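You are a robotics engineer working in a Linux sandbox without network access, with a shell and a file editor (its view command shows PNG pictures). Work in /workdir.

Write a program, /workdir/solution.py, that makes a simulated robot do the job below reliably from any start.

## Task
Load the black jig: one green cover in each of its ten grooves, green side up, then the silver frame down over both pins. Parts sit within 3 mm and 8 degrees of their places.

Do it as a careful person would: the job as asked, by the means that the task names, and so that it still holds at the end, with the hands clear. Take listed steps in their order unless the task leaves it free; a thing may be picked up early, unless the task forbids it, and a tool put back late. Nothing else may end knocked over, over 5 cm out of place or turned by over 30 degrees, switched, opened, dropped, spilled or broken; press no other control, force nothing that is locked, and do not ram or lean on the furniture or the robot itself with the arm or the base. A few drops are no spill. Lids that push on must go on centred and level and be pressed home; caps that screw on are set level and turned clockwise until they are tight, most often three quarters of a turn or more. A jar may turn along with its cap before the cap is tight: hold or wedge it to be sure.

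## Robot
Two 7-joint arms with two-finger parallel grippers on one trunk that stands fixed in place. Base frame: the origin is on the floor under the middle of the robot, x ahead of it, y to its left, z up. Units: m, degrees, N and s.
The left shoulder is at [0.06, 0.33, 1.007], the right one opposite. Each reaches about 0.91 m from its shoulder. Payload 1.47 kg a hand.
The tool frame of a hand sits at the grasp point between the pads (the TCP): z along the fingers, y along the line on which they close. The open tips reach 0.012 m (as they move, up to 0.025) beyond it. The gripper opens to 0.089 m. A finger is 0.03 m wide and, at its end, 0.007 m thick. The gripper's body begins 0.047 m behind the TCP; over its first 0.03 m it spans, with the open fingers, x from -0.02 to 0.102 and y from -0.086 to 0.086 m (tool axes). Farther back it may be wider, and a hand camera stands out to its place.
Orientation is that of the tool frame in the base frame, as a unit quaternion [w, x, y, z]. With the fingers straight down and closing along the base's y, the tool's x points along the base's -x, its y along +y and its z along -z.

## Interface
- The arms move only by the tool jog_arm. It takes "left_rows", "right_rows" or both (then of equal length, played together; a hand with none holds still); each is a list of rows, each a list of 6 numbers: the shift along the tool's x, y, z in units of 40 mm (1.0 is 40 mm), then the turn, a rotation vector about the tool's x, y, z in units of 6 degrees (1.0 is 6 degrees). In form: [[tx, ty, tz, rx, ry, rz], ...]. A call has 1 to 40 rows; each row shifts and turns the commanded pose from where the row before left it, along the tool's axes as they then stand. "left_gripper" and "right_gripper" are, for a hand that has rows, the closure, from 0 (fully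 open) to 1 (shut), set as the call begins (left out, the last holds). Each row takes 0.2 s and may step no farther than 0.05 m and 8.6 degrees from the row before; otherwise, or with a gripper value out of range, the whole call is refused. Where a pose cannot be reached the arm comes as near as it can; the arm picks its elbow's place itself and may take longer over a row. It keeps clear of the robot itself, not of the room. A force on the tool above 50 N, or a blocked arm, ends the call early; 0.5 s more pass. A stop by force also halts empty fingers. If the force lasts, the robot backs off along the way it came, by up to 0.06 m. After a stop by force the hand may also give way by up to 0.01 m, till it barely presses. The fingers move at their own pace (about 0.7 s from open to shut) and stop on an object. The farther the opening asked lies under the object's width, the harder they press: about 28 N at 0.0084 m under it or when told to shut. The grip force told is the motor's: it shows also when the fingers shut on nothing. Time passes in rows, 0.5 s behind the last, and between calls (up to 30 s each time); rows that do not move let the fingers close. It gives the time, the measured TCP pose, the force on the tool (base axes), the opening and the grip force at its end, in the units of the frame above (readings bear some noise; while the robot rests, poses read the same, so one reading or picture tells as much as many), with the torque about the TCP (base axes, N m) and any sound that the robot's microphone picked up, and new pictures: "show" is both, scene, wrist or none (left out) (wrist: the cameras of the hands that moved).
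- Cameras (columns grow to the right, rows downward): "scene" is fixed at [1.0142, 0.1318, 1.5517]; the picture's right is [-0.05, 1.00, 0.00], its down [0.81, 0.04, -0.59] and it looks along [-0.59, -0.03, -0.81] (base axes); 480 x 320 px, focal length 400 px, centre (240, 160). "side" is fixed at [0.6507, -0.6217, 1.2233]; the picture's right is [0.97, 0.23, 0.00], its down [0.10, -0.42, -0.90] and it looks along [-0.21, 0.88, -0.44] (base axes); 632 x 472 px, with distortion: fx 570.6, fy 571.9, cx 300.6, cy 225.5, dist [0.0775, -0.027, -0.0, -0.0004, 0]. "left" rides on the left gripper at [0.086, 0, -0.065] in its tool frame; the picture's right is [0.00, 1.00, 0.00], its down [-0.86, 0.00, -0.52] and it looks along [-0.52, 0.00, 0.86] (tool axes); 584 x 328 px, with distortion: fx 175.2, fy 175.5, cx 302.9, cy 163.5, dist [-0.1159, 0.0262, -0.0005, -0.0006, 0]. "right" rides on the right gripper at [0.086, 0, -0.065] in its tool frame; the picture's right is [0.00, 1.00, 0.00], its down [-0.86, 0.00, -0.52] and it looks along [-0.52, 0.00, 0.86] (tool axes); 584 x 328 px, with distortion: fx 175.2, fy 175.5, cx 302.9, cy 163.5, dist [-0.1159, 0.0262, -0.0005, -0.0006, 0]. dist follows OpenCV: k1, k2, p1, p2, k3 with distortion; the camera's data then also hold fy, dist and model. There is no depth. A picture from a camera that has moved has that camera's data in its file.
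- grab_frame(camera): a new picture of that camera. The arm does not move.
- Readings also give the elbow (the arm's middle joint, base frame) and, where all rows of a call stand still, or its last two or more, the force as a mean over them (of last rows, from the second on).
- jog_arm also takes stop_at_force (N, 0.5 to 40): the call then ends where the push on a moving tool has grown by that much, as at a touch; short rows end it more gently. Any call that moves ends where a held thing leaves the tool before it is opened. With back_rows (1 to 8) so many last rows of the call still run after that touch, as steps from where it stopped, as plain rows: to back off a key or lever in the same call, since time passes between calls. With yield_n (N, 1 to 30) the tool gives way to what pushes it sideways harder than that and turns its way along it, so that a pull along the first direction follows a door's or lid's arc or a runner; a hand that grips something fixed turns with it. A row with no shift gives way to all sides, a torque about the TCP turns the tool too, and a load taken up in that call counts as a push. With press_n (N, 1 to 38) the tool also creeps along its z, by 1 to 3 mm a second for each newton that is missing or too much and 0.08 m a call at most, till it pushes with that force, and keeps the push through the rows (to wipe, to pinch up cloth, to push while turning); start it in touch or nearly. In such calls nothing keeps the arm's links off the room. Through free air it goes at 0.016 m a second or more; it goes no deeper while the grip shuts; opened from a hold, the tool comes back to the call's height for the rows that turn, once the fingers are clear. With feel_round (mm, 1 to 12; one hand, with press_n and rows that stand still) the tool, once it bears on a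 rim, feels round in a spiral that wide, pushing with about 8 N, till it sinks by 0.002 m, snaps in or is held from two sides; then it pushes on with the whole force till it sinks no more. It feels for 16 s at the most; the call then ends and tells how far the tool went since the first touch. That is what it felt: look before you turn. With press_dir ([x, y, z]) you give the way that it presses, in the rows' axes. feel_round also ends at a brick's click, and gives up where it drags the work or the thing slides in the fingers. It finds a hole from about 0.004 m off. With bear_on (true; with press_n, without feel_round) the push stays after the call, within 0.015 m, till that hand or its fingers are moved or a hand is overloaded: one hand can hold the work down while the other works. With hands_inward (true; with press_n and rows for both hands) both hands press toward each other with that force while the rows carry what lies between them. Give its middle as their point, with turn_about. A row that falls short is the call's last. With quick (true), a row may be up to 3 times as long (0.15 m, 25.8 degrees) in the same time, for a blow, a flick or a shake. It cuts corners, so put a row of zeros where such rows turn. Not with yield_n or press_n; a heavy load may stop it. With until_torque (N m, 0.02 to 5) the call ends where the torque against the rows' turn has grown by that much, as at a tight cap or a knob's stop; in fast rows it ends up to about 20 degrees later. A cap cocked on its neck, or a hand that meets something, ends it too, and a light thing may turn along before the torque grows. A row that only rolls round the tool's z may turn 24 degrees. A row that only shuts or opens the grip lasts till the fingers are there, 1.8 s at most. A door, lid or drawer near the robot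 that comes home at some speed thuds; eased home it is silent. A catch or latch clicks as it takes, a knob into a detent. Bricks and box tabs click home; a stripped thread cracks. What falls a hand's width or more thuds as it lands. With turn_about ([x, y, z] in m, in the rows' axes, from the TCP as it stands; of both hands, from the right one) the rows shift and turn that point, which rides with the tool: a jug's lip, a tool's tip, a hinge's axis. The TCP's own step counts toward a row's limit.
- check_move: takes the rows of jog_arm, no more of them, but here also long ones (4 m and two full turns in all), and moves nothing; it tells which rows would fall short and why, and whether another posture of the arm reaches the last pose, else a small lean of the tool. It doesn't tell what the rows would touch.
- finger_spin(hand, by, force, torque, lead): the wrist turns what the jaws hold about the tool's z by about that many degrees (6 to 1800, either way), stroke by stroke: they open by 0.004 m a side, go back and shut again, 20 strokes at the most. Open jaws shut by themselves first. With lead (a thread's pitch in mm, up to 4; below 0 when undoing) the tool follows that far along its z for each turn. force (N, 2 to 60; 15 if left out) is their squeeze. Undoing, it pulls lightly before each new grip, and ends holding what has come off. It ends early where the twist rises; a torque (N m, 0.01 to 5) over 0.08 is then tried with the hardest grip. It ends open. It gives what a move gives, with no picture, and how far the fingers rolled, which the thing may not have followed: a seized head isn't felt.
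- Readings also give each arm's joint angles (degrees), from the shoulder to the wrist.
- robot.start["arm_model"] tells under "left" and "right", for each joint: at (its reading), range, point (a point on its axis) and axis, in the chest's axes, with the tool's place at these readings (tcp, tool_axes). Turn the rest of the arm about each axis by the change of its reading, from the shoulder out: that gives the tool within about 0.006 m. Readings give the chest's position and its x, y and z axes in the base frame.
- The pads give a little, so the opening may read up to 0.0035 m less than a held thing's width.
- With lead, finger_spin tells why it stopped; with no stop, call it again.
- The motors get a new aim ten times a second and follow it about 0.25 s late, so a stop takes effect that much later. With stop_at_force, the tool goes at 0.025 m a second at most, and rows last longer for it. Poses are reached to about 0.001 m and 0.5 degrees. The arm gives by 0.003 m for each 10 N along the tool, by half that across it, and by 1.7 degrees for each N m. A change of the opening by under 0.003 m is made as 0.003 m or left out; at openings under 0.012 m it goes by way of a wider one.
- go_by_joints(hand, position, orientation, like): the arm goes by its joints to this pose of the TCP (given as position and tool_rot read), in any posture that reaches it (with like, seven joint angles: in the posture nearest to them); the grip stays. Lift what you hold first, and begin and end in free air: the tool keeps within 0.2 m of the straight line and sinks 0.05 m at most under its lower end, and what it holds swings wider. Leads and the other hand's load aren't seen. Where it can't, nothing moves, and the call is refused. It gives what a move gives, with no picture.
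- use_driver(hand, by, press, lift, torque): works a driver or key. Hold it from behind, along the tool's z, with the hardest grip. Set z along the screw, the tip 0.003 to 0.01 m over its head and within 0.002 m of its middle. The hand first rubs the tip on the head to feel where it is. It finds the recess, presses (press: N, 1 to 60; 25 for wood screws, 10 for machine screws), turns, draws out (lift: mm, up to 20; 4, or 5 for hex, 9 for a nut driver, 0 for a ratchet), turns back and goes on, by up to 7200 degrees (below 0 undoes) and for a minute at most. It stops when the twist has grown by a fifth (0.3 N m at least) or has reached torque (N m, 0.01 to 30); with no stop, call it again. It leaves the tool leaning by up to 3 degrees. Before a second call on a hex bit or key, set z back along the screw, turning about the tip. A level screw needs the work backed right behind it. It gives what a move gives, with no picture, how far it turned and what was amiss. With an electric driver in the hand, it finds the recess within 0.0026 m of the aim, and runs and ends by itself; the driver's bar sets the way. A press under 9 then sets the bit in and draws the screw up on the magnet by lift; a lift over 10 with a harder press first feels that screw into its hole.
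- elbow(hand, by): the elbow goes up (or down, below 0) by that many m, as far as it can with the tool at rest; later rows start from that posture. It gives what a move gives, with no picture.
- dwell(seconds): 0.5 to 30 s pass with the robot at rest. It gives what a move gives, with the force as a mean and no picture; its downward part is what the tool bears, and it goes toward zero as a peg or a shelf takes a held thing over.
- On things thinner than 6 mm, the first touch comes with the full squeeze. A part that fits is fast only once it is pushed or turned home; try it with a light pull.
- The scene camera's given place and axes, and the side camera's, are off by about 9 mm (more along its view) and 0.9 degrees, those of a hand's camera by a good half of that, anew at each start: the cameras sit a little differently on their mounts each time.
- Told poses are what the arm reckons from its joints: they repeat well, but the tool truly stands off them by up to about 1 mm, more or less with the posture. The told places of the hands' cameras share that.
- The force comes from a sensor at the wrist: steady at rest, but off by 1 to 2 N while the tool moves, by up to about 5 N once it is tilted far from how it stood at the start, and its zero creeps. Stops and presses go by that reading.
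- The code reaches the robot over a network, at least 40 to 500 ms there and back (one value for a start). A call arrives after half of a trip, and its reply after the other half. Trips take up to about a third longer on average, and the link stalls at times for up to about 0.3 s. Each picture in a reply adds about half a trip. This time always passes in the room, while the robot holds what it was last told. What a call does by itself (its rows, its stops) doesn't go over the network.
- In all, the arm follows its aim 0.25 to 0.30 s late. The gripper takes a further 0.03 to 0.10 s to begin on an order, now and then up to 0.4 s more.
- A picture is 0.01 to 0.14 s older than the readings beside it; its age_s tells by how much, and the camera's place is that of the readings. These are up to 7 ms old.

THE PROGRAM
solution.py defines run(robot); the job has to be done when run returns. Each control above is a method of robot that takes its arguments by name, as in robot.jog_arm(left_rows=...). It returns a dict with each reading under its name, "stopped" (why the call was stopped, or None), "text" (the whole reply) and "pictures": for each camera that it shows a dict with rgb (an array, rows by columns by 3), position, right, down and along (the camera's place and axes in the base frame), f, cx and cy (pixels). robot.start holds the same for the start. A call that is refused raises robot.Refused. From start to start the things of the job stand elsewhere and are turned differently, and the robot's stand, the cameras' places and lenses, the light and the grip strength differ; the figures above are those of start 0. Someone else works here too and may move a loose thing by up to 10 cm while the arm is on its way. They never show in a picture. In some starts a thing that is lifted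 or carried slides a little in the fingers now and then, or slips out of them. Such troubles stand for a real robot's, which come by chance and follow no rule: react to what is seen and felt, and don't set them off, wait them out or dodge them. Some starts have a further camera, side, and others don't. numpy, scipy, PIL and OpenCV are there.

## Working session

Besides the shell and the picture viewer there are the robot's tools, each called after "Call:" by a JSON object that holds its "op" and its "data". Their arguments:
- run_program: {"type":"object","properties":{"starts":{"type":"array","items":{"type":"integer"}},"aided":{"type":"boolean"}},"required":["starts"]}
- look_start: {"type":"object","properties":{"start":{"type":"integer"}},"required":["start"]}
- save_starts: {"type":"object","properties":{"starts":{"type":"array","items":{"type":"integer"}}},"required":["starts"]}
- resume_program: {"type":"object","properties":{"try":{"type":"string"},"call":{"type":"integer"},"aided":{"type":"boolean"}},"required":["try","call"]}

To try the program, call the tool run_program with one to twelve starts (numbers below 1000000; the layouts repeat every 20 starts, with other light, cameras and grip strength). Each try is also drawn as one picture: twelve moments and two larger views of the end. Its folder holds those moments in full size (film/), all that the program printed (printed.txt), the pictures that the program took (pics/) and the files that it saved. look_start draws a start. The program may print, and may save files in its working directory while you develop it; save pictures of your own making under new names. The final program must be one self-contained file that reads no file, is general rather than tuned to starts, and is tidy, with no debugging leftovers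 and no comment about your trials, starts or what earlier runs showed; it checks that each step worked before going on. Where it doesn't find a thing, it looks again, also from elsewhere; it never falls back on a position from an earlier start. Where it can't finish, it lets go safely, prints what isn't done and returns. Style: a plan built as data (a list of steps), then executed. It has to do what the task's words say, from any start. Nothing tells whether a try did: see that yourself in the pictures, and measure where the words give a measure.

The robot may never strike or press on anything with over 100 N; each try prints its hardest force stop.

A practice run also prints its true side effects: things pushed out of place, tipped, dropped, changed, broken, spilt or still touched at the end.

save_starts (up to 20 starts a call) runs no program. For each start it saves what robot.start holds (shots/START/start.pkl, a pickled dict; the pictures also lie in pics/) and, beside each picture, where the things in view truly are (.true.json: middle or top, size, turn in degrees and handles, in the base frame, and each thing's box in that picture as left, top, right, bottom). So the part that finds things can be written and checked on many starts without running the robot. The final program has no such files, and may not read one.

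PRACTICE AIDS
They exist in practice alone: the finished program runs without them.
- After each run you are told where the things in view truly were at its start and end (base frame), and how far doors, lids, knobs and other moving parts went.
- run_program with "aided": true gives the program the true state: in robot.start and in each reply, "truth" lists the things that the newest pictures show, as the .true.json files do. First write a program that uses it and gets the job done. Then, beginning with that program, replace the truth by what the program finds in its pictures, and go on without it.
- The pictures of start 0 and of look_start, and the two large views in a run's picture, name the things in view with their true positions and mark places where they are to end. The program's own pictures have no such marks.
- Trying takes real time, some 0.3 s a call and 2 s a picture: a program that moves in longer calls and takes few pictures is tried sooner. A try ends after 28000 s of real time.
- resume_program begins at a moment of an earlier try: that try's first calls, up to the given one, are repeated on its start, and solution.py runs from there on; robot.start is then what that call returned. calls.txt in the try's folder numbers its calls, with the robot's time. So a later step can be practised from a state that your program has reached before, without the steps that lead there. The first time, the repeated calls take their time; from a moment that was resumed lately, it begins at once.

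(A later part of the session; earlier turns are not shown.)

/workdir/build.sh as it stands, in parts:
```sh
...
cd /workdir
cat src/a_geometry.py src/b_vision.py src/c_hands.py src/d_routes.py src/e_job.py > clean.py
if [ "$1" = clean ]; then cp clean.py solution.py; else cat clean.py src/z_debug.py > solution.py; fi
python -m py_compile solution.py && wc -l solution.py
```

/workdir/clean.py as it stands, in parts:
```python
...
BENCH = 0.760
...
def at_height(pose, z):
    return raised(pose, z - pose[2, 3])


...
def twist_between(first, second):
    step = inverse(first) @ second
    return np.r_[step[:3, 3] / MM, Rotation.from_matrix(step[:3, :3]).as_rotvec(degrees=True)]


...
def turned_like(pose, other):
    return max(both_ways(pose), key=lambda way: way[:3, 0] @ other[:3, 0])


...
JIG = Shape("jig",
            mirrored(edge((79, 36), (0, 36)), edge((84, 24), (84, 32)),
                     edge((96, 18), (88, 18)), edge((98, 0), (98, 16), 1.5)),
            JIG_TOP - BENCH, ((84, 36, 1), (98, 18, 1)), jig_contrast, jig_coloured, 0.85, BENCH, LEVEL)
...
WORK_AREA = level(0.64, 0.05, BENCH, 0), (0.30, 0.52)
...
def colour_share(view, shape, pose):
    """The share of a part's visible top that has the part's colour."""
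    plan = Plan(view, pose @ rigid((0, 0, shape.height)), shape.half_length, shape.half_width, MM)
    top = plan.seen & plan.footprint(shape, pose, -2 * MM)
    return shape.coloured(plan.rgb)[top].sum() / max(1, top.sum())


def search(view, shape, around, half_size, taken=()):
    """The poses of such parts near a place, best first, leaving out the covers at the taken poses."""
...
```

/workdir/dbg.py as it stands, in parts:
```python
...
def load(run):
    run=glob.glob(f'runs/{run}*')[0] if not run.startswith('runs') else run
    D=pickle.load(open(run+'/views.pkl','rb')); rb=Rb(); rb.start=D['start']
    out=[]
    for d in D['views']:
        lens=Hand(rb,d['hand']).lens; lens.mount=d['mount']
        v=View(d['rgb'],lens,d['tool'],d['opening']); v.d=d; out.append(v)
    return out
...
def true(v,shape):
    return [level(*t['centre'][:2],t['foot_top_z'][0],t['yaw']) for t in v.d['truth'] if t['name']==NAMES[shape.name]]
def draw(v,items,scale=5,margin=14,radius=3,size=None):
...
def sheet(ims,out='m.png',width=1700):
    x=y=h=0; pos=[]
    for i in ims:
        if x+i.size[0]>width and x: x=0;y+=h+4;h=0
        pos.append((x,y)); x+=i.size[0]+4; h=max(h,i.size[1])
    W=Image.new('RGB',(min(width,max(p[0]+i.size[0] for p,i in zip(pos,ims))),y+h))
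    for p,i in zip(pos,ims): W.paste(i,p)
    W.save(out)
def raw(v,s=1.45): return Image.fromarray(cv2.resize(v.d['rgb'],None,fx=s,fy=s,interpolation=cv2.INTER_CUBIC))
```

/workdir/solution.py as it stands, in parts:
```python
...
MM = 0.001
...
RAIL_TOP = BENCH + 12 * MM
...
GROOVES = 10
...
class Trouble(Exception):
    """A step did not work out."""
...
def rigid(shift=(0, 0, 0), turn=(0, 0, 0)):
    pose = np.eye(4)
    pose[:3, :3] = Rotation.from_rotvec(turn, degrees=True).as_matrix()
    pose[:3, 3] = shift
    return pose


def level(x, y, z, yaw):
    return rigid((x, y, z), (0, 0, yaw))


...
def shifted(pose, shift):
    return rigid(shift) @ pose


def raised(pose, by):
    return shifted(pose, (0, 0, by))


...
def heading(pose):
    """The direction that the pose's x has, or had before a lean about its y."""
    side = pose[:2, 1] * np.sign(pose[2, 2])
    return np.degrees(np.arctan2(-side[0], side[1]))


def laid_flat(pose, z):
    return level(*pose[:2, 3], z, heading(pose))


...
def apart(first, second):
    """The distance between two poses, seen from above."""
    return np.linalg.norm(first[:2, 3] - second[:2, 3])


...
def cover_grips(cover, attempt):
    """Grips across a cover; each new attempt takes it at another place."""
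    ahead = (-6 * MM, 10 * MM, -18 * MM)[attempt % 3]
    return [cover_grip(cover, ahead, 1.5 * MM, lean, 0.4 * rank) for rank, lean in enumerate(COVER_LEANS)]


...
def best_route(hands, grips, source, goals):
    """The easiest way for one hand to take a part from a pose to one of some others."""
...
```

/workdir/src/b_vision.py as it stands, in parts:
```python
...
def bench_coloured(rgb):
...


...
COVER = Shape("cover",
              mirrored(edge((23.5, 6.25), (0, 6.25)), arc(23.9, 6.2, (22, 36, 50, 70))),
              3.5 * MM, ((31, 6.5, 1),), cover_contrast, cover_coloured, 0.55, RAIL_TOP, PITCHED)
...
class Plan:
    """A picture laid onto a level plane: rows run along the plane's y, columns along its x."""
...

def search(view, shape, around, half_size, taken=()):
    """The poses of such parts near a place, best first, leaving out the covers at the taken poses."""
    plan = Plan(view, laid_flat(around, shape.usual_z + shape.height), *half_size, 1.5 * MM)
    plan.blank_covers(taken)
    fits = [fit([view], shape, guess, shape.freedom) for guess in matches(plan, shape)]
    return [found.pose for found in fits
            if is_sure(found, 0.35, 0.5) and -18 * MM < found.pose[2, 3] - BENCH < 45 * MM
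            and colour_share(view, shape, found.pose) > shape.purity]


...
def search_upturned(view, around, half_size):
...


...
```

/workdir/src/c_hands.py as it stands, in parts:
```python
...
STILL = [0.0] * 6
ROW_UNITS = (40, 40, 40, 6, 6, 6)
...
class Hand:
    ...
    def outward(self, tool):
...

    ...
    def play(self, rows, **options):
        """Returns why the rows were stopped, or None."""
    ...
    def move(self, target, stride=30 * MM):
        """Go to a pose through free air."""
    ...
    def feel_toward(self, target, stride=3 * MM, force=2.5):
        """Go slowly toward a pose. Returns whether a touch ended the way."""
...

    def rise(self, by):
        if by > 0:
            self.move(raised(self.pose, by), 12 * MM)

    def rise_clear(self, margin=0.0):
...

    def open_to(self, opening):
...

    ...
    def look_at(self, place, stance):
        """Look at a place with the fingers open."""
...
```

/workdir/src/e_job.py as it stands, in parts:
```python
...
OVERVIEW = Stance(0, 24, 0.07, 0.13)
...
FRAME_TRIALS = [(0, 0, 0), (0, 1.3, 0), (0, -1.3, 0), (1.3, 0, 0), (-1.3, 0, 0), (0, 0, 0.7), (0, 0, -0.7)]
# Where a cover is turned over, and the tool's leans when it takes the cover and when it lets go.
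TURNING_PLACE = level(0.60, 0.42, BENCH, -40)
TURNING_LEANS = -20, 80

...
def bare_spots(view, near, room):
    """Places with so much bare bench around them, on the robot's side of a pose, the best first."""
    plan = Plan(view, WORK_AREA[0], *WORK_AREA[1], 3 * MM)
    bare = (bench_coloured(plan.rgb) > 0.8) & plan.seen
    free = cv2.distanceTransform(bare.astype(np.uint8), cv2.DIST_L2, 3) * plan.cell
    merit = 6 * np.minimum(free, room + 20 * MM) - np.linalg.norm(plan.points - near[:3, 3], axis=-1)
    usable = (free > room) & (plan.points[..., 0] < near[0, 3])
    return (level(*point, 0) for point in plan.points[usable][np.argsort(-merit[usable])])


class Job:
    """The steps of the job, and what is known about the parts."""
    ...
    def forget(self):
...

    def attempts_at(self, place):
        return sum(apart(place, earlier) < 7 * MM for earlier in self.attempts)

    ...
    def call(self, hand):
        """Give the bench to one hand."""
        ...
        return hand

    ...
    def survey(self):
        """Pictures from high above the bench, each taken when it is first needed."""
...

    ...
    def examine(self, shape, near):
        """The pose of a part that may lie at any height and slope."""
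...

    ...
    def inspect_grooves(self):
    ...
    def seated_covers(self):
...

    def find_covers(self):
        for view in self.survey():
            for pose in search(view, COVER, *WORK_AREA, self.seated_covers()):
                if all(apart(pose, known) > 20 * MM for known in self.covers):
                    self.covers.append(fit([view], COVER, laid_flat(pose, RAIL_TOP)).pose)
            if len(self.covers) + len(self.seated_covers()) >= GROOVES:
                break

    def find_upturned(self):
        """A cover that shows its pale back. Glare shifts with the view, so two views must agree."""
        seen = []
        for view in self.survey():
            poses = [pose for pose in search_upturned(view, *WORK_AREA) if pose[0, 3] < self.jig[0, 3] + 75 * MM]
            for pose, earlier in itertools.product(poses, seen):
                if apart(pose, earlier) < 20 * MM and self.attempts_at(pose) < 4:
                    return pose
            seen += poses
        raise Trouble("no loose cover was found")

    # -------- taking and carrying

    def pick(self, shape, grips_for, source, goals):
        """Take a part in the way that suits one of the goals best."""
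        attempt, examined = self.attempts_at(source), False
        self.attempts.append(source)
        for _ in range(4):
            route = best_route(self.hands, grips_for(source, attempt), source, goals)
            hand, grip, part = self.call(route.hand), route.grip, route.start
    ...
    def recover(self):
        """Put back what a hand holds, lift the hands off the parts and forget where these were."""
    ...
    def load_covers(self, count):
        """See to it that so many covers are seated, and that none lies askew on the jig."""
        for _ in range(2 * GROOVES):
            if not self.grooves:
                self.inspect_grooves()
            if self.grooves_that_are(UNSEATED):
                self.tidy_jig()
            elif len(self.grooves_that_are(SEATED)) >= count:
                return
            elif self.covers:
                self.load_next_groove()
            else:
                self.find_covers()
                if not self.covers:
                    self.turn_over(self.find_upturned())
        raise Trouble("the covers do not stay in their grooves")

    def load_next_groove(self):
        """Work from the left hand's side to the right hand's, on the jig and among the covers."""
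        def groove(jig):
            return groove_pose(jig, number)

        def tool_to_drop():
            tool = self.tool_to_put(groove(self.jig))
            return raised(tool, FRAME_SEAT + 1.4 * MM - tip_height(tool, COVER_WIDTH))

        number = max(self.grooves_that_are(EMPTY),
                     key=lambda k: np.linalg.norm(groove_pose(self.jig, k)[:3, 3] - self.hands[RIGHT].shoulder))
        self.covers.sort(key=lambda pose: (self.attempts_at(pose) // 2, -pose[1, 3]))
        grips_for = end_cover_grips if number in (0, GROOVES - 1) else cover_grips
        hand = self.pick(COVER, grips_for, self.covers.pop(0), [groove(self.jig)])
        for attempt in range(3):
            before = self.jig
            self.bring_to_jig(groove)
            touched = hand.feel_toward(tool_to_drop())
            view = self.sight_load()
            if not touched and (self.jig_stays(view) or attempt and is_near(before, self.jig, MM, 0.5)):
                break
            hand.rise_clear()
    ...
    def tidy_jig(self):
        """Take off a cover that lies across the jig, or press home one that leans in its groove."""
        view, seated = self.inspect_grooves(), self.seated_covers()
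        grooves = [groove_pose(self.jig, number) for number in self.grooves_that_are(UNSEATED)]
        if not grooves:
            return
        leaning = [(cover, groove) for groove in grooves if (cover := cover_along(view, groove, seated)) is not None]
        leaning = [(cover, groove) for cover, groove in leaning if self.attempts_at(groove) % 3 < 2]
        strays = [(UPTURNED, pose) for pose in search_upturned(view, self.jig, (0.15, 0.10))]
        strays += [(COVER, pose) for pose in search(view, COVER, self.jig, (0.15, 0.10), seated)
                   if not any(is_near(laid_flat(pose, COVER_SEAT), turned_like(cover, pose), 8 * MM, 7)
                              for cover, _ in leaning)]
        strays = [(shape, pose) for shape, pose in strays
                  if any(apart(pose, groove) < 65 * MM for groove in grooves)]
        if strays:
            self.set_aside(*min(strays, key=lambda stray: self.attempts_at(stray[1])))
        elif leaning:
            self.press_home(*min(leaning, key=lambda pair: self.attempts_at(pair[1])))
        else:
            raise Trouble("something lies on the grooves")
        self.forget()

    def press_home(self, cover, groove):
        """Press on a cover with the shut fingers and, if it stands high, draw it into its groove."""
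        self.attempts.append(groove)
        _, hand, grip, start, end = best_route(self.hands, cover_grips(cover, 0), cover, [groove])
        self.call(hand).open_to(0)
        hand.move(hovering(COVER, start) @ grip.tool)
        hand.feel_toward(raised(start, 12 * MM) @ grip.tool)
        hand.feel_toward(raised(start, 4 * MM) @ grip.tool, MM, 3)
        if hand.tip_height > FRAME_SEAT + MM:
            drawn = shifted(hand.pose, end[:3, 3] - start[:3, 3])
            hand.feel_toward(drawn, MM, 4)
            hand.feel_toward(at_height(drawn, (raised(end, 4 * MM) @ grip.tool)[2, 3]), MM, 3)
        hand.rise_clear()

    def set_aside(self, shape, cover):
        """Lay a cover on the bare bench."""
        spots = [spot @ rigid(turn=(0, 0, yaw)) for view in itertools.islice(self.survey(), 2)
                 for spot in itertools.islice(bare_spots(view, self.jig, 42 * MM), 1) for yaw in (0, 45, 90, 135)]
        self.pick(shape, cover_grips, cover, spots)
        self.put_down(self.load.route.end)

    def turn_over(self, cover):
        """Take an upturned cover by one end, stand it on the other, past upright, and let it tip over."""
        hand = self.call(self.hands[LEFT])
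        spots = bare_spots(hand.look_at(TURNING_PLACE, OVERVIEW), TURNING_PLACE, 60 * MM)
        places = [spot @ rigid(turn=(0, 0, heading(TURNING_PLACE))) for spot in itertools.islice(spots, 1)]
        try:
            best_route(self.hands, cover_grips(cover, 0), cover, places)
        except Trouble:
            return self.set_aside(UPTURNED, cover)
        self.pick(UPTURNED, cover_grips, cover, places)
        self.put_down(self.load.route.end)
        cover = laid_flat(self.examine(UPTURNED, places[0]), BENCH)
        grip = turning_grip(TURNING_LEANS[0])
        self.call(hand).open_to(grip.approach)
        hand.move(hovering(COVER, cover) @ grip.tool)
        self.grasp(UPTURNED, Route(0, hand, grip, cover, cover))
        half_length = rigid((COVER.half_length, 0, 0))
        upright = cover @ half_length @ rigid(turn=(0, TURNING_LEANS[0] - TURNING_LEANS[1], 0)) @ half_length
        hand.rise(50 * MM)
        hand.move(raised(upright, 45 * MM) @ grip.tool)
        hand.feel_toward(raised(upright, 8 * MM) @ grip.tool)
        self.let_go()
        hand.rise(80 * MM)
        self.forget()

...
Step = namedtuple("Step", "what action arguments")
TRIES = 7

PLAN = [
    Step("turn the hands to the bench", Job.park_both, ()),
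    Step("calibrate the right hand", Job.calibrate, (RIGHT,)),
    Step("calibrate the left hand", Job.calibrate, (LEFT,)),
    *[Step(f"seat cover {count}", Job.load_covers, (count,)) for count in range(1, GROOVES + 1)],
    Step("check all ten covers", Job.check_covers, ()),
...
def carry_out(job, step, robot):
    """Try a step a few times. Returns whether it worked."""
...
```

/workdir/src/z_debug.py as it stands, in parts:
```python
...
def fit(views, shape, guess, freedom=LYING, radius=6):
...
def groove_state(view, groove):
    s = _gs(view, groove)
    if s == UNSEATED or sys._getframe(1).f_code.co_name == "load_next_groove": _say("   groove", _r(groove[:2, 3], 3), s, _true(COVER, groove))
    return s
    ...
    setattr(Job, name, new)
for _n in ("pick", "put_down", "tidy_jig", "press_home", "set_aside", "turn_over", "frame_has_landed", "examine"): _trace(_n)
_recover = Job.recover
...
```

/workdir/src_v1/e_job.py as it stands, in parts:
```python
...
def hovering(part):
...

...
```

Call:
{"op": "run_program", "data": {"starts": [33,34,35], "aided": true}}

```text
start 33: the program ran to its end; ended at 1488 s after 646 calls; force stops 0; side effects: none; picture: runs/016_start33/film.png
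truly, at the start (base frame, m): black grooved jig middle [0.702, 0.3, 0.777], turned 106.0 degrees; green cover middle [0.559, 0.369, 0.774], turned 3.0 degrees; green cover middle [0.559, 0.329, 0.774], turned 5.0 degrees; green cover middle [0.561, 0.289, 0.774], turned 5.0 degrees; green cover middle [0.564, 0.248, 0.774], turned 3.0 degrees; green cover middle [0.565, 0.208, 0.774], turned 0.0 degrees; green cover middle [0.569, 0.168, 0.774], turned 3.0 degrees; green cover middle [0.57, 0.128, 0.774], turned 5.0 degrees; green cover middle [0.572, 0.089, 0.774], turned 3.0 degrees; green cover middle [0.574, 0.049, 0.774], turned 1.0 degrees; green cover middle [0.577, 0.008, 0.774], turned 0.0 degrees; hold-down frame middle [0.744, 0.057, 0.764], turned -114.0 degrees; ribbed cover rest middle [0.567, 0.188, 0.766], turned -87.0 degrees
truly, at the end (base frame, m): black grooved jig middle [0.702, 0.3, 0.777], turned 106.0 degrees; green cover middle [0.683, 0.364, 0.776], turned 16.0 degrees; green cover middle [0.687, 0.35, 0.776], turned 16.0 degrees; green cover middle [0.603, 0.275, 0.77], turned 4.0 degrees; green cover middle [0.599, 0.289, 0.77], turned 5.0 degrees; green cover middle [0.691, 0.335, 0.776], turned 17.0 degrees; green cover middle [0.696, 0.321, 0.776], turned 16.0 degrees; green cover middle [0.7, 0.307, 0.776], turned 16.0 degrees; green cover middle [0.705, 0.293, 0.776], turned 16.0 degrees; green cover middle [0.709, 0.278, 0.776], turned 16.0 degrees; green cover middle [0.713, 0.264, 0.776], turned 16.0 degrees; hold-down frame middle [0.744, 0.057, 0.764], turned -114.0 degrees; ribbed cover rest middle [0.567, 0.188, 0.766], turned -87.0 degrees
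truly, parts that move: press lever turns from 0 (shut) to 80 (open) degrees: -0 at the start, -0 to -0 on the way, -0 at the end; press ram slides from 0 (shut) to 28 (open) mm: 0 at the start, 0 to 0 on the way, 0 at the end; roller wheel turns from 0 (shut) to 360 (open) degrees: 0.4 at the start, 0.4 to 0.4 on the way, 0.4 at the end; clear key slides from 0 (shut) to 2 (open) mm: -0 at the start, -0 to -0 on the way, -0 at the end
seat cover 3: injected drop
seat cover 3: injected drop
seat cover 3: the fingers met something on their way to the cover
seat cover 3: the fingers met something on their way to the cover
seat cover 3: injected drop
seat cover 9: the fingers met something on their way to the cover
seat cover 9: the fingers met something on their way to the cover
seat cover 9: the fingers met something on their way to the cover
seat cover 9: the fingers met something on their way to the cover
seat cover 9: the fingers met something on their way to the cover
seat cover 9: the fingers met something on their way to the cover
seat cover 9: the fingers met something on their way to the cover
Not done: seat cover 9; seat cover 10; check all ten covers; put the frame over the pins

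start 34: the program ran to its end; ended at 434 s after 194 calls; force stops 0; side effects: none; picture: runs/016_start34/film.png
truly, at the start (base frame, m): black grooved jig middle [0.75, 0.18, 0.777], turned -90.0 degrees; green cover middle [0.604, 0.304, 0.774], turned 0.0 degrees; green cover middle [0.602, 0.265, 0.774], turned 2.0 degrees; green cover middle [0.602, 0.224, 0.774], turned 3.0 degrees; green cover middle [0.603, 0.183, 0.774], turned 0.0 degrees; green cover middle [0.602, 0.143, 0.774], turned -2.0 degrees; green cover middle [0.604, 0.103, 0.774], turned 0.0 degrees; green cover middle [0.603, 0.063, 0.774], turned 3.0 degrees; green cover middle [0.603, 0.024, 0.774], turned 0.0 degrees; green cover middle [0.603, -0.016, 0.774], turned -2.0 degrees; green cover middle [0.604, -0.057, 0.774], turned -2.0 degrees; hold-down frame middle [0.773, -0.082, 0.764], turned -90.0 degrees; ribbed cover rest middle [0.603, 0.124, 0.766], turned -90.0 degrees
truly, at the end (base frame, m): black grooved jig middle [0.75, 0.18, 0.777], turned -90.0 degrees; green cover middle [0.666, 0.257, 0.763], turned 26.0 degrees; green cover middle [0.641, 0.244, 0.77], turned -38.0 degrees; green cover middle [0.602, 0.224, 0.774], turned 3.0 degrees; green cover middle [0.603, 0.183, 0.774], turned 0.0 degrees; green cover middle [0.602, 0.143, 0.774], turned -2.0 degrees; green cover middle [0.604, 0.103, 0.774], turned 0.0 degrees; green cover middle [0.603, 0.063, 0.774], turned 3.0 degrees; green cover middle [0.603, 0.024, 0.774], turned 0.0 degrees; green cover middle [0.603, -0.016, 0.774], turned -2.0 degrees; green cover middle [0.604, -0.057, 0.774], turned -2.0 degrees; hold-down frame middle [0.773, -0.082, 0.764], turned -90.0 degrees
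truly, parts that move: press lever turns from 0 (shut) to 80 (open) degrees: -0 at the start, -0 to -0 on the way, -0 at the end; roller wheel turns from 0 (shut) to 360 (open) degrees: 0.4 at the start, 0.4 to 0.4 on the way, 0.4 at the end; press ram slides from 0 (shut) to 28 (open) mm: 0 at the start, 0 to 0 on the way, 0 at the end; clear key slides from 0 (shut) to 2 (open) mm: -0 at the start, -0 to -0 on the way, -0 at the end
seat cover 1: injected drop
seat cover 1: injected drop
seat cover 1: the jig is not where it was
seat cover 1: the cover is not where it was
seat cover 1: the cover is not where it was
seat cover 1: the cover is not where it was
seat cover 1: the cover is not where it was
Not done: seat cover 1; seat cover 2; seat cover 3; seat cover 4; seat cover 5; seat cover 6; seat cover 7; seat cover 8; seat cover 9; seat cover 10; check all ten covers; put the frame over the pins

start 35: the program ran to its end; ended at 763 s after 402 calls; force stops 0; side effects: none; picture: runs/016_start35/film.png
truly, at the start (base frame, m): black grooved jig middle [0.603, 0.191, 0.777], turned 108.0 degrees; green cover middle [0.471, 0.114, 0.774], turned -1.0 degrees; green cover middle [0.468, 0.075, 0.774], turned 1.0 degrees; green cover middle [0.467, 0.034, 0.774], turned 1.0 degrees; green cover middle [0.467, -0.007, 0.774], turned -1.0 degrees; green cover middle [0.466, -0.047, 0.774], turned -4.0 degrees; green cover middle [0.467, -0.087, 0.774], turned -1.0 degrees; green cover middle [0.465, -0.127, 0.774], turned 1.0 degrees; green cover middle [0.464, -0.166, 0.774], turned -1.0 degrees; green cover middle [0.463, -0.206, 0.774], turned -3.0 degrees; green cover middle [0.464, -0.247, 0.774], turned -4.0 degrees; hold-down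 frame middle [0.566, -0.04, 0.764], turned -96.0 degrees; ribbed cover rest middle [0.466, -0.066, 0.766], turned -91.0 degrees; press lever middle [0.809, -0.17, 1.078], turned to -0.0 degrees (shut 0.0, open 80.0); hand roller middle [0.71, 0.112, 0.772], turned -90.0 degrees; plastic cover middle [0.698, 0.33, 0.776], turned -90.0 degrees
truly, at the end (base frame, m): black grooved jig middle [0.603, 0.191, 0.777], turned 108.0 degrees; green cover middle [0.583, 0.254, 0.776], turned 18.0 degrees; green cover middle [0.587, 0.24, 0.776], turned 18.0 degrees; green cover middle [0.591, 0.226, 0.776], turned 18.0 degrees; green cover middle [0.596, 0.212, 0.776], turned 18.0 degrees; green cover middle [0.601, 0.198, 0.776], turned 18.0 degrees; green cover middle [0.606, 0.184, 0.776], turned 18.0 degrees; green cover middle [0.609, 0.17, 0.776], turned 18.0 degrees; green cover middle [0.615, 0.156, 0.776], turned 17.0 degrees; green cover middle [0.619, 0.142, 0.776], turned 17.0 degrees; green cover middle [0.623, 0.127, 0.776], turned 17.0 degrees; hold-down frame middle [0.603, 0.191, 0.782], turned -72.0 degrees; plastic cover middle [0.699, 0.494, 0.776], turned -94.0 degrees; plastic cover middle [0.713, 0.492, 0.776], turned -94.0 degrees; plastic cover middle [0.728, 0.491, 0.776], turned -94.0 degrees; plastic cover middle [0.698, 0.33, 0.776], turned -90.0 degrees
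truly, parts that move: press lever turns from 0 (shut) to 80 (open) degrees: -0 at the start, -0 to -0 on the way, -0 at the end; roller wheel turns from 0 (shut) to 360 (open) degrees: 0.4 at the start, 0.4 to 0.4 on the way, 0.4 at the end; press ram slides from 0 (shut) to 28 (open) mm: 0 at the start, 0 to 0 on the way, 0 at the end; clear key slides from 0 (shut) to 2 (open) mm: -0 at the start, -0 to -0 on the way, -0 at the end; plus-one key slides from 0 (shut) to 2 (open) mm: -0 at the start, -0 to -0 on the way, -0 at the end
seat cover 1: injected drop
seat cover 1: injected drop
seat cover 3: injected drop
Done: ten covers are seated and the frame is down over both pins.
```

```bash
cd /workdir && for r in 33 34; do echo == $r; grep -E "INJECT|LIES|TROUBLE|TRI|STOP|DO |MOVED" runs/016_start$r/debug.txt | cut -c1-150 | awk '/INJECT/{f=1} f' | head -34; done; python - <<'E'
exec(open('/workdir/dbg.py').read())
a=load('016_start33'); b=load('016_start34')
print(len(a),len(b),[ (n,v.d['by']) for n,v in enumerate(b)][-14:])
sheet([raw(a[-1]),raw(a[-2]),raw(b[-1]),raw(b[-2])])
E
```

```text
== 33
[231s c106] INJECT cover [0.575, 0.294, 0.83]
[236s c109]    LIES [0.591, 0.278, 0.773] 9.0 160
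[236s c109] TROUBLE injected drop
[297s c132] DO pick cover  [0.564, 0.248, 0.772] 
[314s c140] INJECT cover [0.598, 0.283, 0.829]
[319s c143]    LIES [0.599, 0.275, 0.771] 6.0 164
[319s c143]    LIES [0.599, 0.289, 0.77] 5.0 17
[319s c143] TROUBLE injected drop
[372s c164] DO pick cover  [0.603, 0.289, 0.772] 
[384s c168] DO examine cover [0.603, 0.289, 0.772]
[399s c175] TRI cover 3 [-0.0, 0.0, -0.0] [-0.0, 0.0, -0.0] misfit 0.15 [0.5986, 0.2885, 0.7676] 5.2 tilt 16.1 err [-0.4, -0.5, 8.6] 0.2 tilt 17
[409s c178] STOP left [0.6091, 0.2894, 0.7986] tip 0.7721 [0.1, -0.3, 0.4] 0.0237 stopped in row 15 (left hand): the force on the tool changed by as m
[409s c178] TROUBLE the fingers met something on their way to the cover
[470s c201] DO pick cover  [0.6, 0.285, 0.772] 
[477s c204] DO examine cover [0.6, 0.285, 0.772]
[492s c211] TRI cover 3 [-0.0, 0.0, -0.0] [-0.0, 0.0, -0.0] misfit 0.21 [0.5987, 0.2888, 0.7681] 5.1 tilt 16.5 err [-0.3, -0.2, 9.1] 0.1 tilt 17
[502s c214] STOP left [0.6245, 0.2918, 0.7946] tip 0.7681 [0.0, 0.2, 1.2] 0.0237 stopped in row 15 (left hand): the force on the tool changed by as mu
[502s c214] TROUBLE the fingers met something on their way to the cover
[562s c237] DO pick cover  [0.566, 0.208, 0.772] 
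[584s c248] INJECT cover [0.585, 0.238, 0.829]
[589s c251]    LIES [0.599, 0.275, 0.771] 6.0 164
[589s c251]    LIES [0.599, 0.289, 0.77] 5.0 17
[589s c251]    LIES [0.578, 0.236, 0.774] 1.0 15
[589s c251] TROUBLE injected drop
[652s c275] DO pick cover  [0.58, 0.233, 0.772] 
[665s c279] DO examine cover [0.58, 0.233, 0.772]
[681s c286] TRI cover 3 [-0.0, -0.0, -0.0] [-0.0, 0.0, -0.0] misfit 0.2 [0.5785, 0.2355, 0.7711] 0.6 tilt 14.7 err [0.5, -0.5, 8.1] -0.4 tilt 15
[713s c303] DO pick cover  [0.57, 0.167, 0.772] 
[746s c322] DO pick cover  [0.571, 0.127, 0.772] 
[786s c346] DO pick cover  [0.573, 0.088, 0.772] 
[823s c368] DO pick cover  [0.574, 0.048, 0.772] 
[862s c391] DO pick cover  [0.578, 0.008, 0.772] 
[904s c416] DO pick cover  [0.6, 0.29, 0.772] 
[910s c419] DO examine cover [0.6, 0.29, 0.772]
== 34
[136s c62] INJECT cover [0.68, 0.261, 0.831]
[139s c65]    LIES [0.663, 0.258, 0.765] 25.0 4
[139s c65] TROUBLE injected drop
[160s c73] DO pick cover  [0.602, 0.267, 0.772] 
[180s c86] INJECT cover [0.653, 0.257, 0.831]
[184s c89]    LIES [0.666, 0.257, 0.763] 26.0 15
[184s c89]    LIES [0.641, 0.244, 0.77] -38.0 162
[184s c89] TROUBLE injected drop
[198s c95] TROUBLE the jig is not where it was
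[257s c118] DO pick cover  [0.675, 0.252, 0.772] 
[264s c121] TROUBLE the cover is not where it was
[318s c143] DO pick cover  [0.662, 0.248, 0.772] 
[329s c149] TROUBLE the cover is not where it was
[349s c157] DO pick cover  [0.678, 0.247, 0.772] 
[355s c160] TROUBLE the cover is not where it was
[404s c181] DO pick cover  [0.666, 0.258, 0.772] 
[415s c185] DO examine cover [0.666, 0.258, 0.772]
[429s c192] TROUBLE the cover is not where it was
184 60 [(46, 'look_at'), (47, 'sight'), (48, 'look_at'), (49, 'look_at'), (50, 'look_at'), (51, 'look_at'), (52, 'look_at'), (53, 'look_at'), (54, 'look_at'), (55, 'look_at'), (56, 'sight'), (57, 'look_at'), (58, 'look_at'), (59, 'look_at')]
```

View /workdir/m.png

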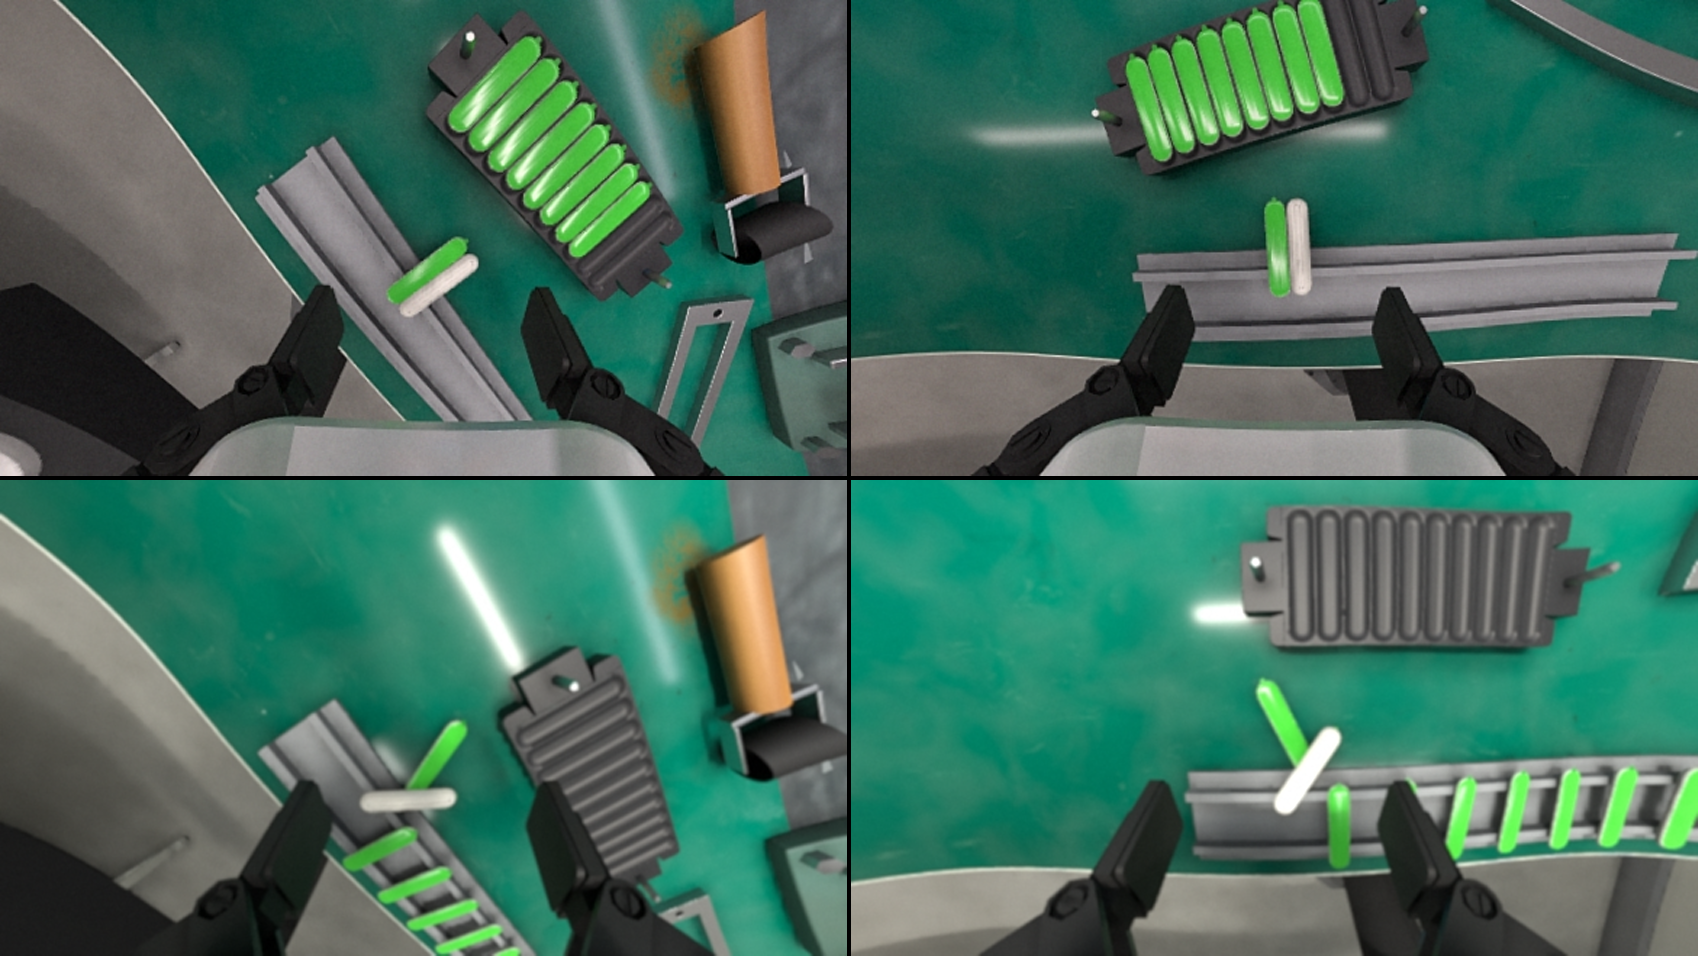

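```bash
cd /workdir && grep -B6 "jig is not" runs/016_start34/debug.txt | cut -c1-190; python - <<'E'
exec(open('/workdir/dbg.py').read())
b=load('016_start34')
n=[n for n,v in enumerate(b) if v.d['call']==95][0]
v=b[n]; J=at_height(true(v,JIG)[0],BENCH); f=fit([v],JIG,J); print(f.support,f.shown,twist_between(J,f.pose).round(1), colour_share(v,JIG,J))
w=b[n-1]; print([twist_between(J,turned_like(p,J)).round(1) for p in search(w,JIG,*WORK_AREA)])
sheet([raw(w),raw(v),draw(v,[(JIG,J)],scale=4)])
E
```

```text
[184s c89]    LIES [0.641, 0.244, 0.77] -38.0 162
[184s c89] TROUBLE injected drop
[184s c89] RECOVER
[189s c92] look 24 left look_at [0.459, 0.28, 0.951] yaw 0 lean 24 w 0.0884 F 0.1 [27.8, -28.2, -20.4, 153.3, -24.3, 31.5, 26.1]
[198s c95] look 25 right look_at [0.45, -0.22, 0.824] yaw 89 lean 18 w 0.0888 F 0.1 [-20.9, 1.7, 30.6, 143.3, 29.2, 35.8, -103.5]
[198s c95]    fit follow_jig jig v 25 [0.4421, -0.1697, 0.76] -0.5 tilt 0.0 moved [-8.03, -5.15, -0.0, -0.0, 0.0, -0.24] s0.01 v1.00 err [-307.9, -349.7, -0.0] 89.5 tilt 0
[198s c95] TROUBLE the jig is not where it was
0.0 0.0 [0. 0. 0. 0. 0. 0.] 0.0
[array([ 344.6, -299.8,  -11. ,    0. ,    0. ,   89.7])]
```

View /workdir/m.png

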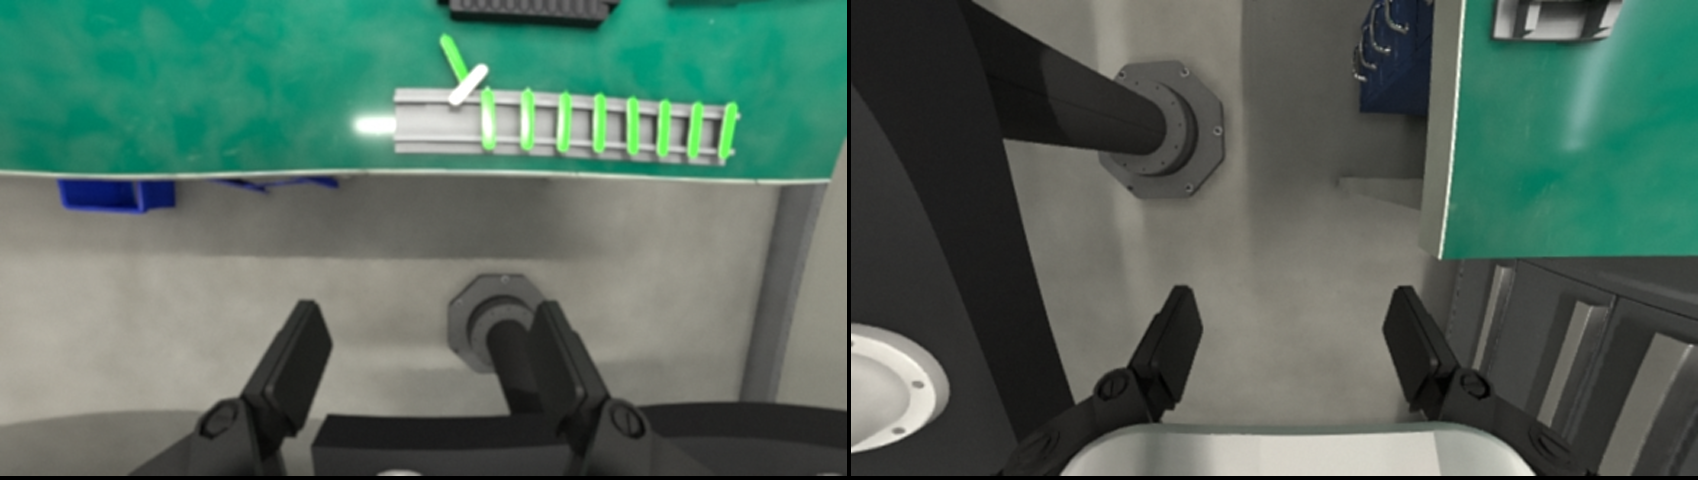

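```bash
cd /workdir && python - <<'E'
def rep(a,b,cnt=1):
    global s
    assert s.count(a)==cnt,(a,s.count(a)); s=s.replace(a,b)
p='src/b_vision.py'; s=open(p).read()
rep('''def search(view,''','''def is_on_bench(view, shape, pose):
    plan = Plan(view, laid_flat(pose, BENCH), shape.half_length + 0.06, shape.half_width + 0.06, 4 * MM)
    return bench_coloured(plan.rgb)[plan.seen].sum() > 0.12 * plan.seen.sum()


def search(view,''')
rep('''            and colour_share(view, shape, found.pose) > shape.purity]''','''            and colour_share(view, shape, found.pose) > shape.purity and is_on_bench(view, shape, found.pose)]''')
open(p,'w').write(s)

p='src/c_hands.py'; s=open(p).read()
rep('''    def rise(self, by):''','''    def rub(self, shifts):
        """Press lightly along the fingers and slide by each of some shifts in turn."""
        rows = [STILL] * 5
        for shift in shifts:
            count = 1 + int(np.linalg.norm(shift) / (2 * MM))
            rows += [(twist_between(self.pose, shifted(self.pose, shift / count)) / ROW_UNITS).tolist()] * count
        self.play(rows + [STILL] * 3, press_n=4, stop_at_force=15)

    def rise(self, by):''')
open(p,'w').write(s)

p='src/e_job.py'; s=open(p).read()
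rep('''# Where a cover is turned over, and the tool's leans when it takes the cover and when it lets go.
TURNING_PLACE = level(0.60, 0.42, BENCH, -40)
''','''# The tool's leans when it takes an upturned cover and when it lets it go.
''')
rep('''    plan = Plan(view, WORK_AREA[0], *WORK_AREA[1], 3 * MM)
''','''    plan = Plan(view, level(*near[:2, 3], BENCH, 0), 0.3, 0.45, 3 * MM)
''')
rep('''apart(place, earlier) < 7 * MM''','''apart(place, earlier) < 14 * MM''')
a=s.index('    def find_covers('); b=s.index('    # -------- taking and carrying')
s=s[:a]+'''    def find_covers(self):
        """List the loose covers. If some are missing, look for pale backs that two views agree on."""
        def add(shape, pose):
            if all(kind is not shape or apart(pose, known) > 20 * MM for kind, known in self.covers):
                self.covers.append((shape, pose))

        for view in self.survey():
            for pose in search(view, COVER, *WORK_AREA, self.seated_covers()):
                add(COVER, fit([view], COVER, laid_flat(pose, RAIL_TOP)).pose)
            if len(self.covers) + len(self.seated_covers()) >= GROOVES:
                return
        backs = [pose for view in self.overviews for pose in search_upturned(view, *WORK_AREA)]
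        for pose, other in itertools.combinations(backs, 2):
            if apart(pose, other) < 20 * MM and pose[0, 3] < self.jig[0, 3] + 75 * MM:
                add(UPTURNED, laid_flat(pose, RAIL_TOP))
        if not self.covers:
            raise Trouble("no loose cover was found")

'''+s[b:]
rep('''            elif self.covers:
                self.load_next_groove()
            else:
                self.find_covers()
                if not self.covers:
                    self.turn_over(self.find_upturned())
        raise Trouble("the covers do not stay in their grooves")

    def load_next_groove(self):
        """Work from the left hand's side to the right hand's, on the jig and among the covers."""
''','''            else:
                self.take_next_cover()
        raise Trouble("the covers do not stay in their grooves")

    def take_next_cover(self):
        """Work from left to right, and leave covers that gave trouble for later."""
        if not self.covers:
            self.find_covers()
        self.covers.sort(key=lambda known: (self.attempts_at(known[1]), known[0] is UPTURNED, -known[1][1, 3]))
        shape, cover = self.covers.pop(0)
        if self.attempts_at(cover) % 4 == 2:
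            self.make_room(shape, cover)
        elif shape is UPTURNED:
            self.turn_over(cover)
        else:
            self.load_groove(cover)

    def load_groove(self, cover):
        """Put a cover into the empty groove that is farthest from the right hand."""
''')
rep('''        self.covers.sort(key=lambda pose: (self.attempts_at(pose) // 2, -pose[1, 3]))
''','')
rep('self.covers.pop(0), [groove(self.jig)])','cover, [groove(self.jig)])')
a=s.index('    def press_home('); b=s.index('    def set_aside(')
s=s[:a]+'''    def rub_cover(self, cover, shifts):
        """Press on a cover with the shut fingers and slide it about."""
        self.attempts.append(cover)
        _, hand, grip, cover, _ = best_route(self.hands, cover_grips(cover, 0), cover, [cover])
        self.call(hand).open_to(0)
        hand.move(hovering(COVER, cover) @ grip.tool)
        if not hand.feel_toward(raised(cover, 16 * MM) @ grip.tool):
            hand.feel_toward(raised(cover, 4 * MM) @ grip.tool, MM)
        hand.rub(shifts)
        hand.rise_clear()

    def make_room(self, shape, cover):
        """Rub a cover to both sides, to part it from what lies too close for a finger."""
        cover = self.examine(shape, cover)
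        self.rub_cover(cover, [by * MM * cover[:3, 1] for by in (13, -26, 13)])
        self.forget()

'''+s[b:]
rep('''            self.press_home(*min(leaning, key=lambda pair: self.attempts_at(pair[1])))
''','''            cover, groove = min(leaning, key=lambda pair: self.attempts_at(pair[0]))
            self.rub_cover(cover, [groove[:3, 3] - cover[:3, 3]])
''')
rep('''for cover, groove in leaning if self.attempts_at(groove) % 3 < 2]''','''for cover, groove in leaning if self.attempts_at(cover) % 4 < 3]''')
rep('''        spots = bare_spots(hand.look_at(TURNING_PLACE, OVERVIEW), TURNING_PLACE, 60 * MM)
        places = [spot @ rigid(turn=(0, 0, heading(TURNING_PLACE))) for spot in itertools.islice(spots, 1)]
''','''        aside = level(self.jig[0, 3] - 0.02, max(0.1, self.jig[1, 3]) + 0.25, BENCH, 0)
        spots = bare_spots(hand.look_at(aside, OVERVIEW), aside, 55 * MM)
        places = [spot @ rigid(turn=(0, 0, hand.outward(spot) - 50)) for spot in itertools.islice(spots, 1)]
''')
rep('TRIES = 7','TRIES = 10')
open(p,'w').write(s)
p='src/z_debug.py'; s=open(p).read()
rep('"press_home"','"rub_cover", "make_room"'); rep('"load_next_groove"','"load_groove"')
open(p,'w').write(s)
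E
cat > src/x_flip.py <<'E'

def _run(robot):
    job = Job(robot); [carry_out(job, s, robot) for s in PLAN[:3]]
    job.inspect_grooves(); job.find_covers(); job.covers.sort(key=lambda c: -c[1][1, 3])
    def lies():
        h = job.hands[0]; h.look_at(h.pose, OVERVIEW)
        print([(t["centre"], t["yaw"], t["tilt"]) for t in h.reply["truth"] if t["name"] == "green cover" and t["centre"][2] < 0.77])
    global UPTURNED
    keep, cover = UPTURNED, job.covers[0][1]
    for k in range(4):
        UPTURNED = replace(COVER) if k % 2 == 0 else keep
        try:
            job.turn_over(cover)
        except Trouble as e:
            print(k, e); job.recover()
        lies(); job.inspect_grooves()
        t = [t for t in job.hands[0].look_at(level(job.jig[0, 3] - 0.05, 0.4, BENCH, 0), OVERVIEW) and job.hands[0].reply["truth"] if t["name"] == "green cover" and t["centre"][2] < 0.77][0]
        cover = level(*t["centre"][:2], BENCH, t["yaw"])
E
./build.sh; cat src/x_flip.py >> solution.py
```

```text
1392 solution.py
```

Call:
{"op": "run_program", "data": {"starts": [34,35], "aided": true}}

```text
start 34: the program ran to its end; ended at 347 s after 166 calls; force stops 0; side effects: none; picture: runs/017_start34/film.png
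truly, at the start (base frame, m): black grooved jig middle [0.75, 0.18, 0.777], turned -90.0 degrees; green cover middle [0.604, 0.304, 0.774], turned 0.0 degrees; green cover middle [0.602, 0.265, 0.774], turned 2.0 degrees; green cover middle [0.602, 0.224, 0.774], turned 3.0 degrees; green cover middle [0.603, 0.183, 0.774], turned 0.0 degrees; green cover middle [0.602, 0.143, 0.774], turned -2.0 degrees; green cover middle [0.604, 0.103, 0.774], turned 0.0 degrees; green cover middle [0.603, 0.063, 0.774], turned 3.0 degrees; green cover middle [0.603, 0.024, 0.774], turned 0.0 degrees; green cover middle [0.603, -0.016, 0.774], turned -2.0 degrees; green cover middle [0.604, -0.057, 0.774], turned -2.0 degrees; hold-down frame middle [0.773, -0.082, 0.764], turned -90.0 degrees; ribbed cover rest middle [0.603, 0.124, 0.766], turned -90.0 degrees
truly, at the end (base frame, m): black grooved jig middle [0.75, 0.18, 0.777], turned -90.0 degrees; green cover middle [0.702, 0.531, 0.762], turned 147.0 degrees; green cover middle [0.602, 0.265, 0.774], turned 2.0 degrees; green cover middle [0.602, 0.224, 0.774], turned 3.0 degrees; green cover middle [0.603, 0.183, 0.774], turned 0.0 degrees; green cover middle [0.602, 0.143, 0.774], turned -2.0 degrees; green cover middle [0.604, 0.103, 0.774], turned 0.0 degrees; green cover middle [0.603, 0.063, 0.774], turned 3.0 degrees; green cover middle [0.603, 0.024, 0.774], turned 0.0 degrees; green cover middle [0.603, -0.016, 0.774], turned -2.0 degrees; green cover middle [0.604, -0.057, 0.774], turned -2.0 degrees; hold-down frame middle [0.821, -0.093, 0.764], turned -86.0 degrees; ribbed cover rest middle [0.603, 0.124, 0.766], turned -90.0 degrees
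truly, parts that move: press lever turns from 0 (shut) to 80 (open) degrees: -0 at the start, -0 to -0 on the way, -0 at the end; roller wheel turns from 0 (shut) to 360 (open) degrees: 0.4 at the start, 0.4 to 0.4 on the way, 0.4 at the end; press ram slides from 0 (shut) to 28 (open) mm: 0 at the start, 0 to 0 on the way, 0 at the end; clear key slides from 0 (shut) to 2 (open) mm: -0 at the start, -0 to -0 on the way, -0 at the end
[([0.678, 0.442, 0.762], 127.0, 180)]
1 the left hand did not get where it was sent
[([0.702, 0.531, 0.762], 147.0, 180)]
2 the cover is not where it was
[([0.702, 0.531, 0.762], 147.0, 180)]
Traceback (most recent call last):
  File "solution.py", line 1388, in run
    _run(robot)
    ~~~~^^^^^^^
  File "solution.py", line 1408, in _run
    lies(); job.inspect_grooves()
            ~~~~~~~~~~~~~~~~~~~^^
  File "solution.py", line 948, in inspect_grooves
    self.follow_jig(view)
    ~~~~~~~~~~~~~~~^^^^^^
  File "solution.py", line 927, in follow_jig
    raise Trouble("the jig is not where it was")
<run_path>.Trouble: the jig is not where it was

start 35: the program ran to its end; ended at 604 s after 273 calls; force stops 0; side effects: none; picture: runs/017_start35/film.png
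truly, at the start (base frame, m): black grooved jig middle [0.603, 0.191, 0.777], turned 108.0 degrees; green cover middle [0.471, 0.114, 0.774], turned -1.0 degrees; green cover middle [0.468, 0.075, 0.774], turned 1.0 degrees; green cover middle [0.467, 0.034, 0.774], turned 1.0 degrees; green cover middle [0.467, -0.007, 0.774], turned -1.0 degrees; green cover middle [0.466, -0.047, 0.774], turned -4.0 degrees; green cover middle [0.467, -0.087, 0.774], turned -1.0 degrees; green cover middle [0.465, -0.127, 0.774], turned 1.0 degrees; green cover middle [0.464, -0.166, 0.774], turned -1.0 degrees; green cover middle [0.463, -0.206, 0.774], turned -3.0 degrees; green cover middle [0.464, -0.247, 0.774], turned -4.0 degrees; hold-down frame middle [0.566, -0.04, 0.764], turned -96.0 degrees; ribbed cover rest middle [0.466, -0.066, 0.766], turned -91.0 degrees; press lever middle [0.809, -0.17, 1.078], turned to -0.0 degrees (shut 0.0, open 80.0); hand roller middle [0.71, 0.112, 0.772], turned -90.0 degrees; plastic cover middle [0.698, 0.33, 0.776], turned -90.0 degrees
truly, at the end (base frame, m): black grooved jig middle [0.603, 0.191, 0.777], turned 108.0 degrees; green cover middle [0.545, 0.516, 0.762], turned -21.0 degrees; green cover middle [0.468, 0.075, 0.774], turned 1.0 degrees; green cover middle [0.467, 0.034, 0.774], turned 1.0 degrees; green cover middle [0.467, -0.007, 0.774], turned -1.0 degrees; green cover middle [0.466, -0.047, 0.774], turned -4.0 degrees; green cover middle [0.467, -0.087, 0.774], turned -1.0 degrees; green cover middle [0.465, -0.127, 0.774], turned 1.0 degrees; green cover middle [0.464, -0.166, 0.774], turned -1.0 degrees; green cover middle [0.463, -0.206, 0.774], turned -3.0 degrees; green cover middle [0.464, -0.247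, 0.774], turned -4.0 degrees; hold-down frame middle [0.566, -0.04, 0.764], turned -96.0 degrees; plastic cover middle [0.698, 0.33, 0.776], turned -90.0 degrees; plastic cover middle [0.699, 0.494, 0.776], turned -94.0 degrees; plastic cover middle [0.713, 0.33, 0.776], turned -90.0 degrees; plastic cover middle [0.713, 0.492, 0.776], turned -94.0 degrees
truly, parts that move: press lever turns from 0 (shut) to 80 (open) degrees: -0 at the start, -0 to -0 on the way, -0 at the end; roller wheel turns from 0 (shut) to 360 (open) degrees: 0.4 at the start, 0.4 to 0.4 on the way, 0.4 at the end; press ram slides from 0 (shut) to 28 (open) mm: 0 at the start, 0 to 0 on the way, 0 at the end
[([0.538, 0.453, 0.762], 119.0, 180)]
[([0.536, 0.563, 0.762], -34.0, 0)]
[([0.525, 0.438, 0.762], 156.0, 180)]
[([0.545, 0.516, 0.762], -21.0, 0)]
```

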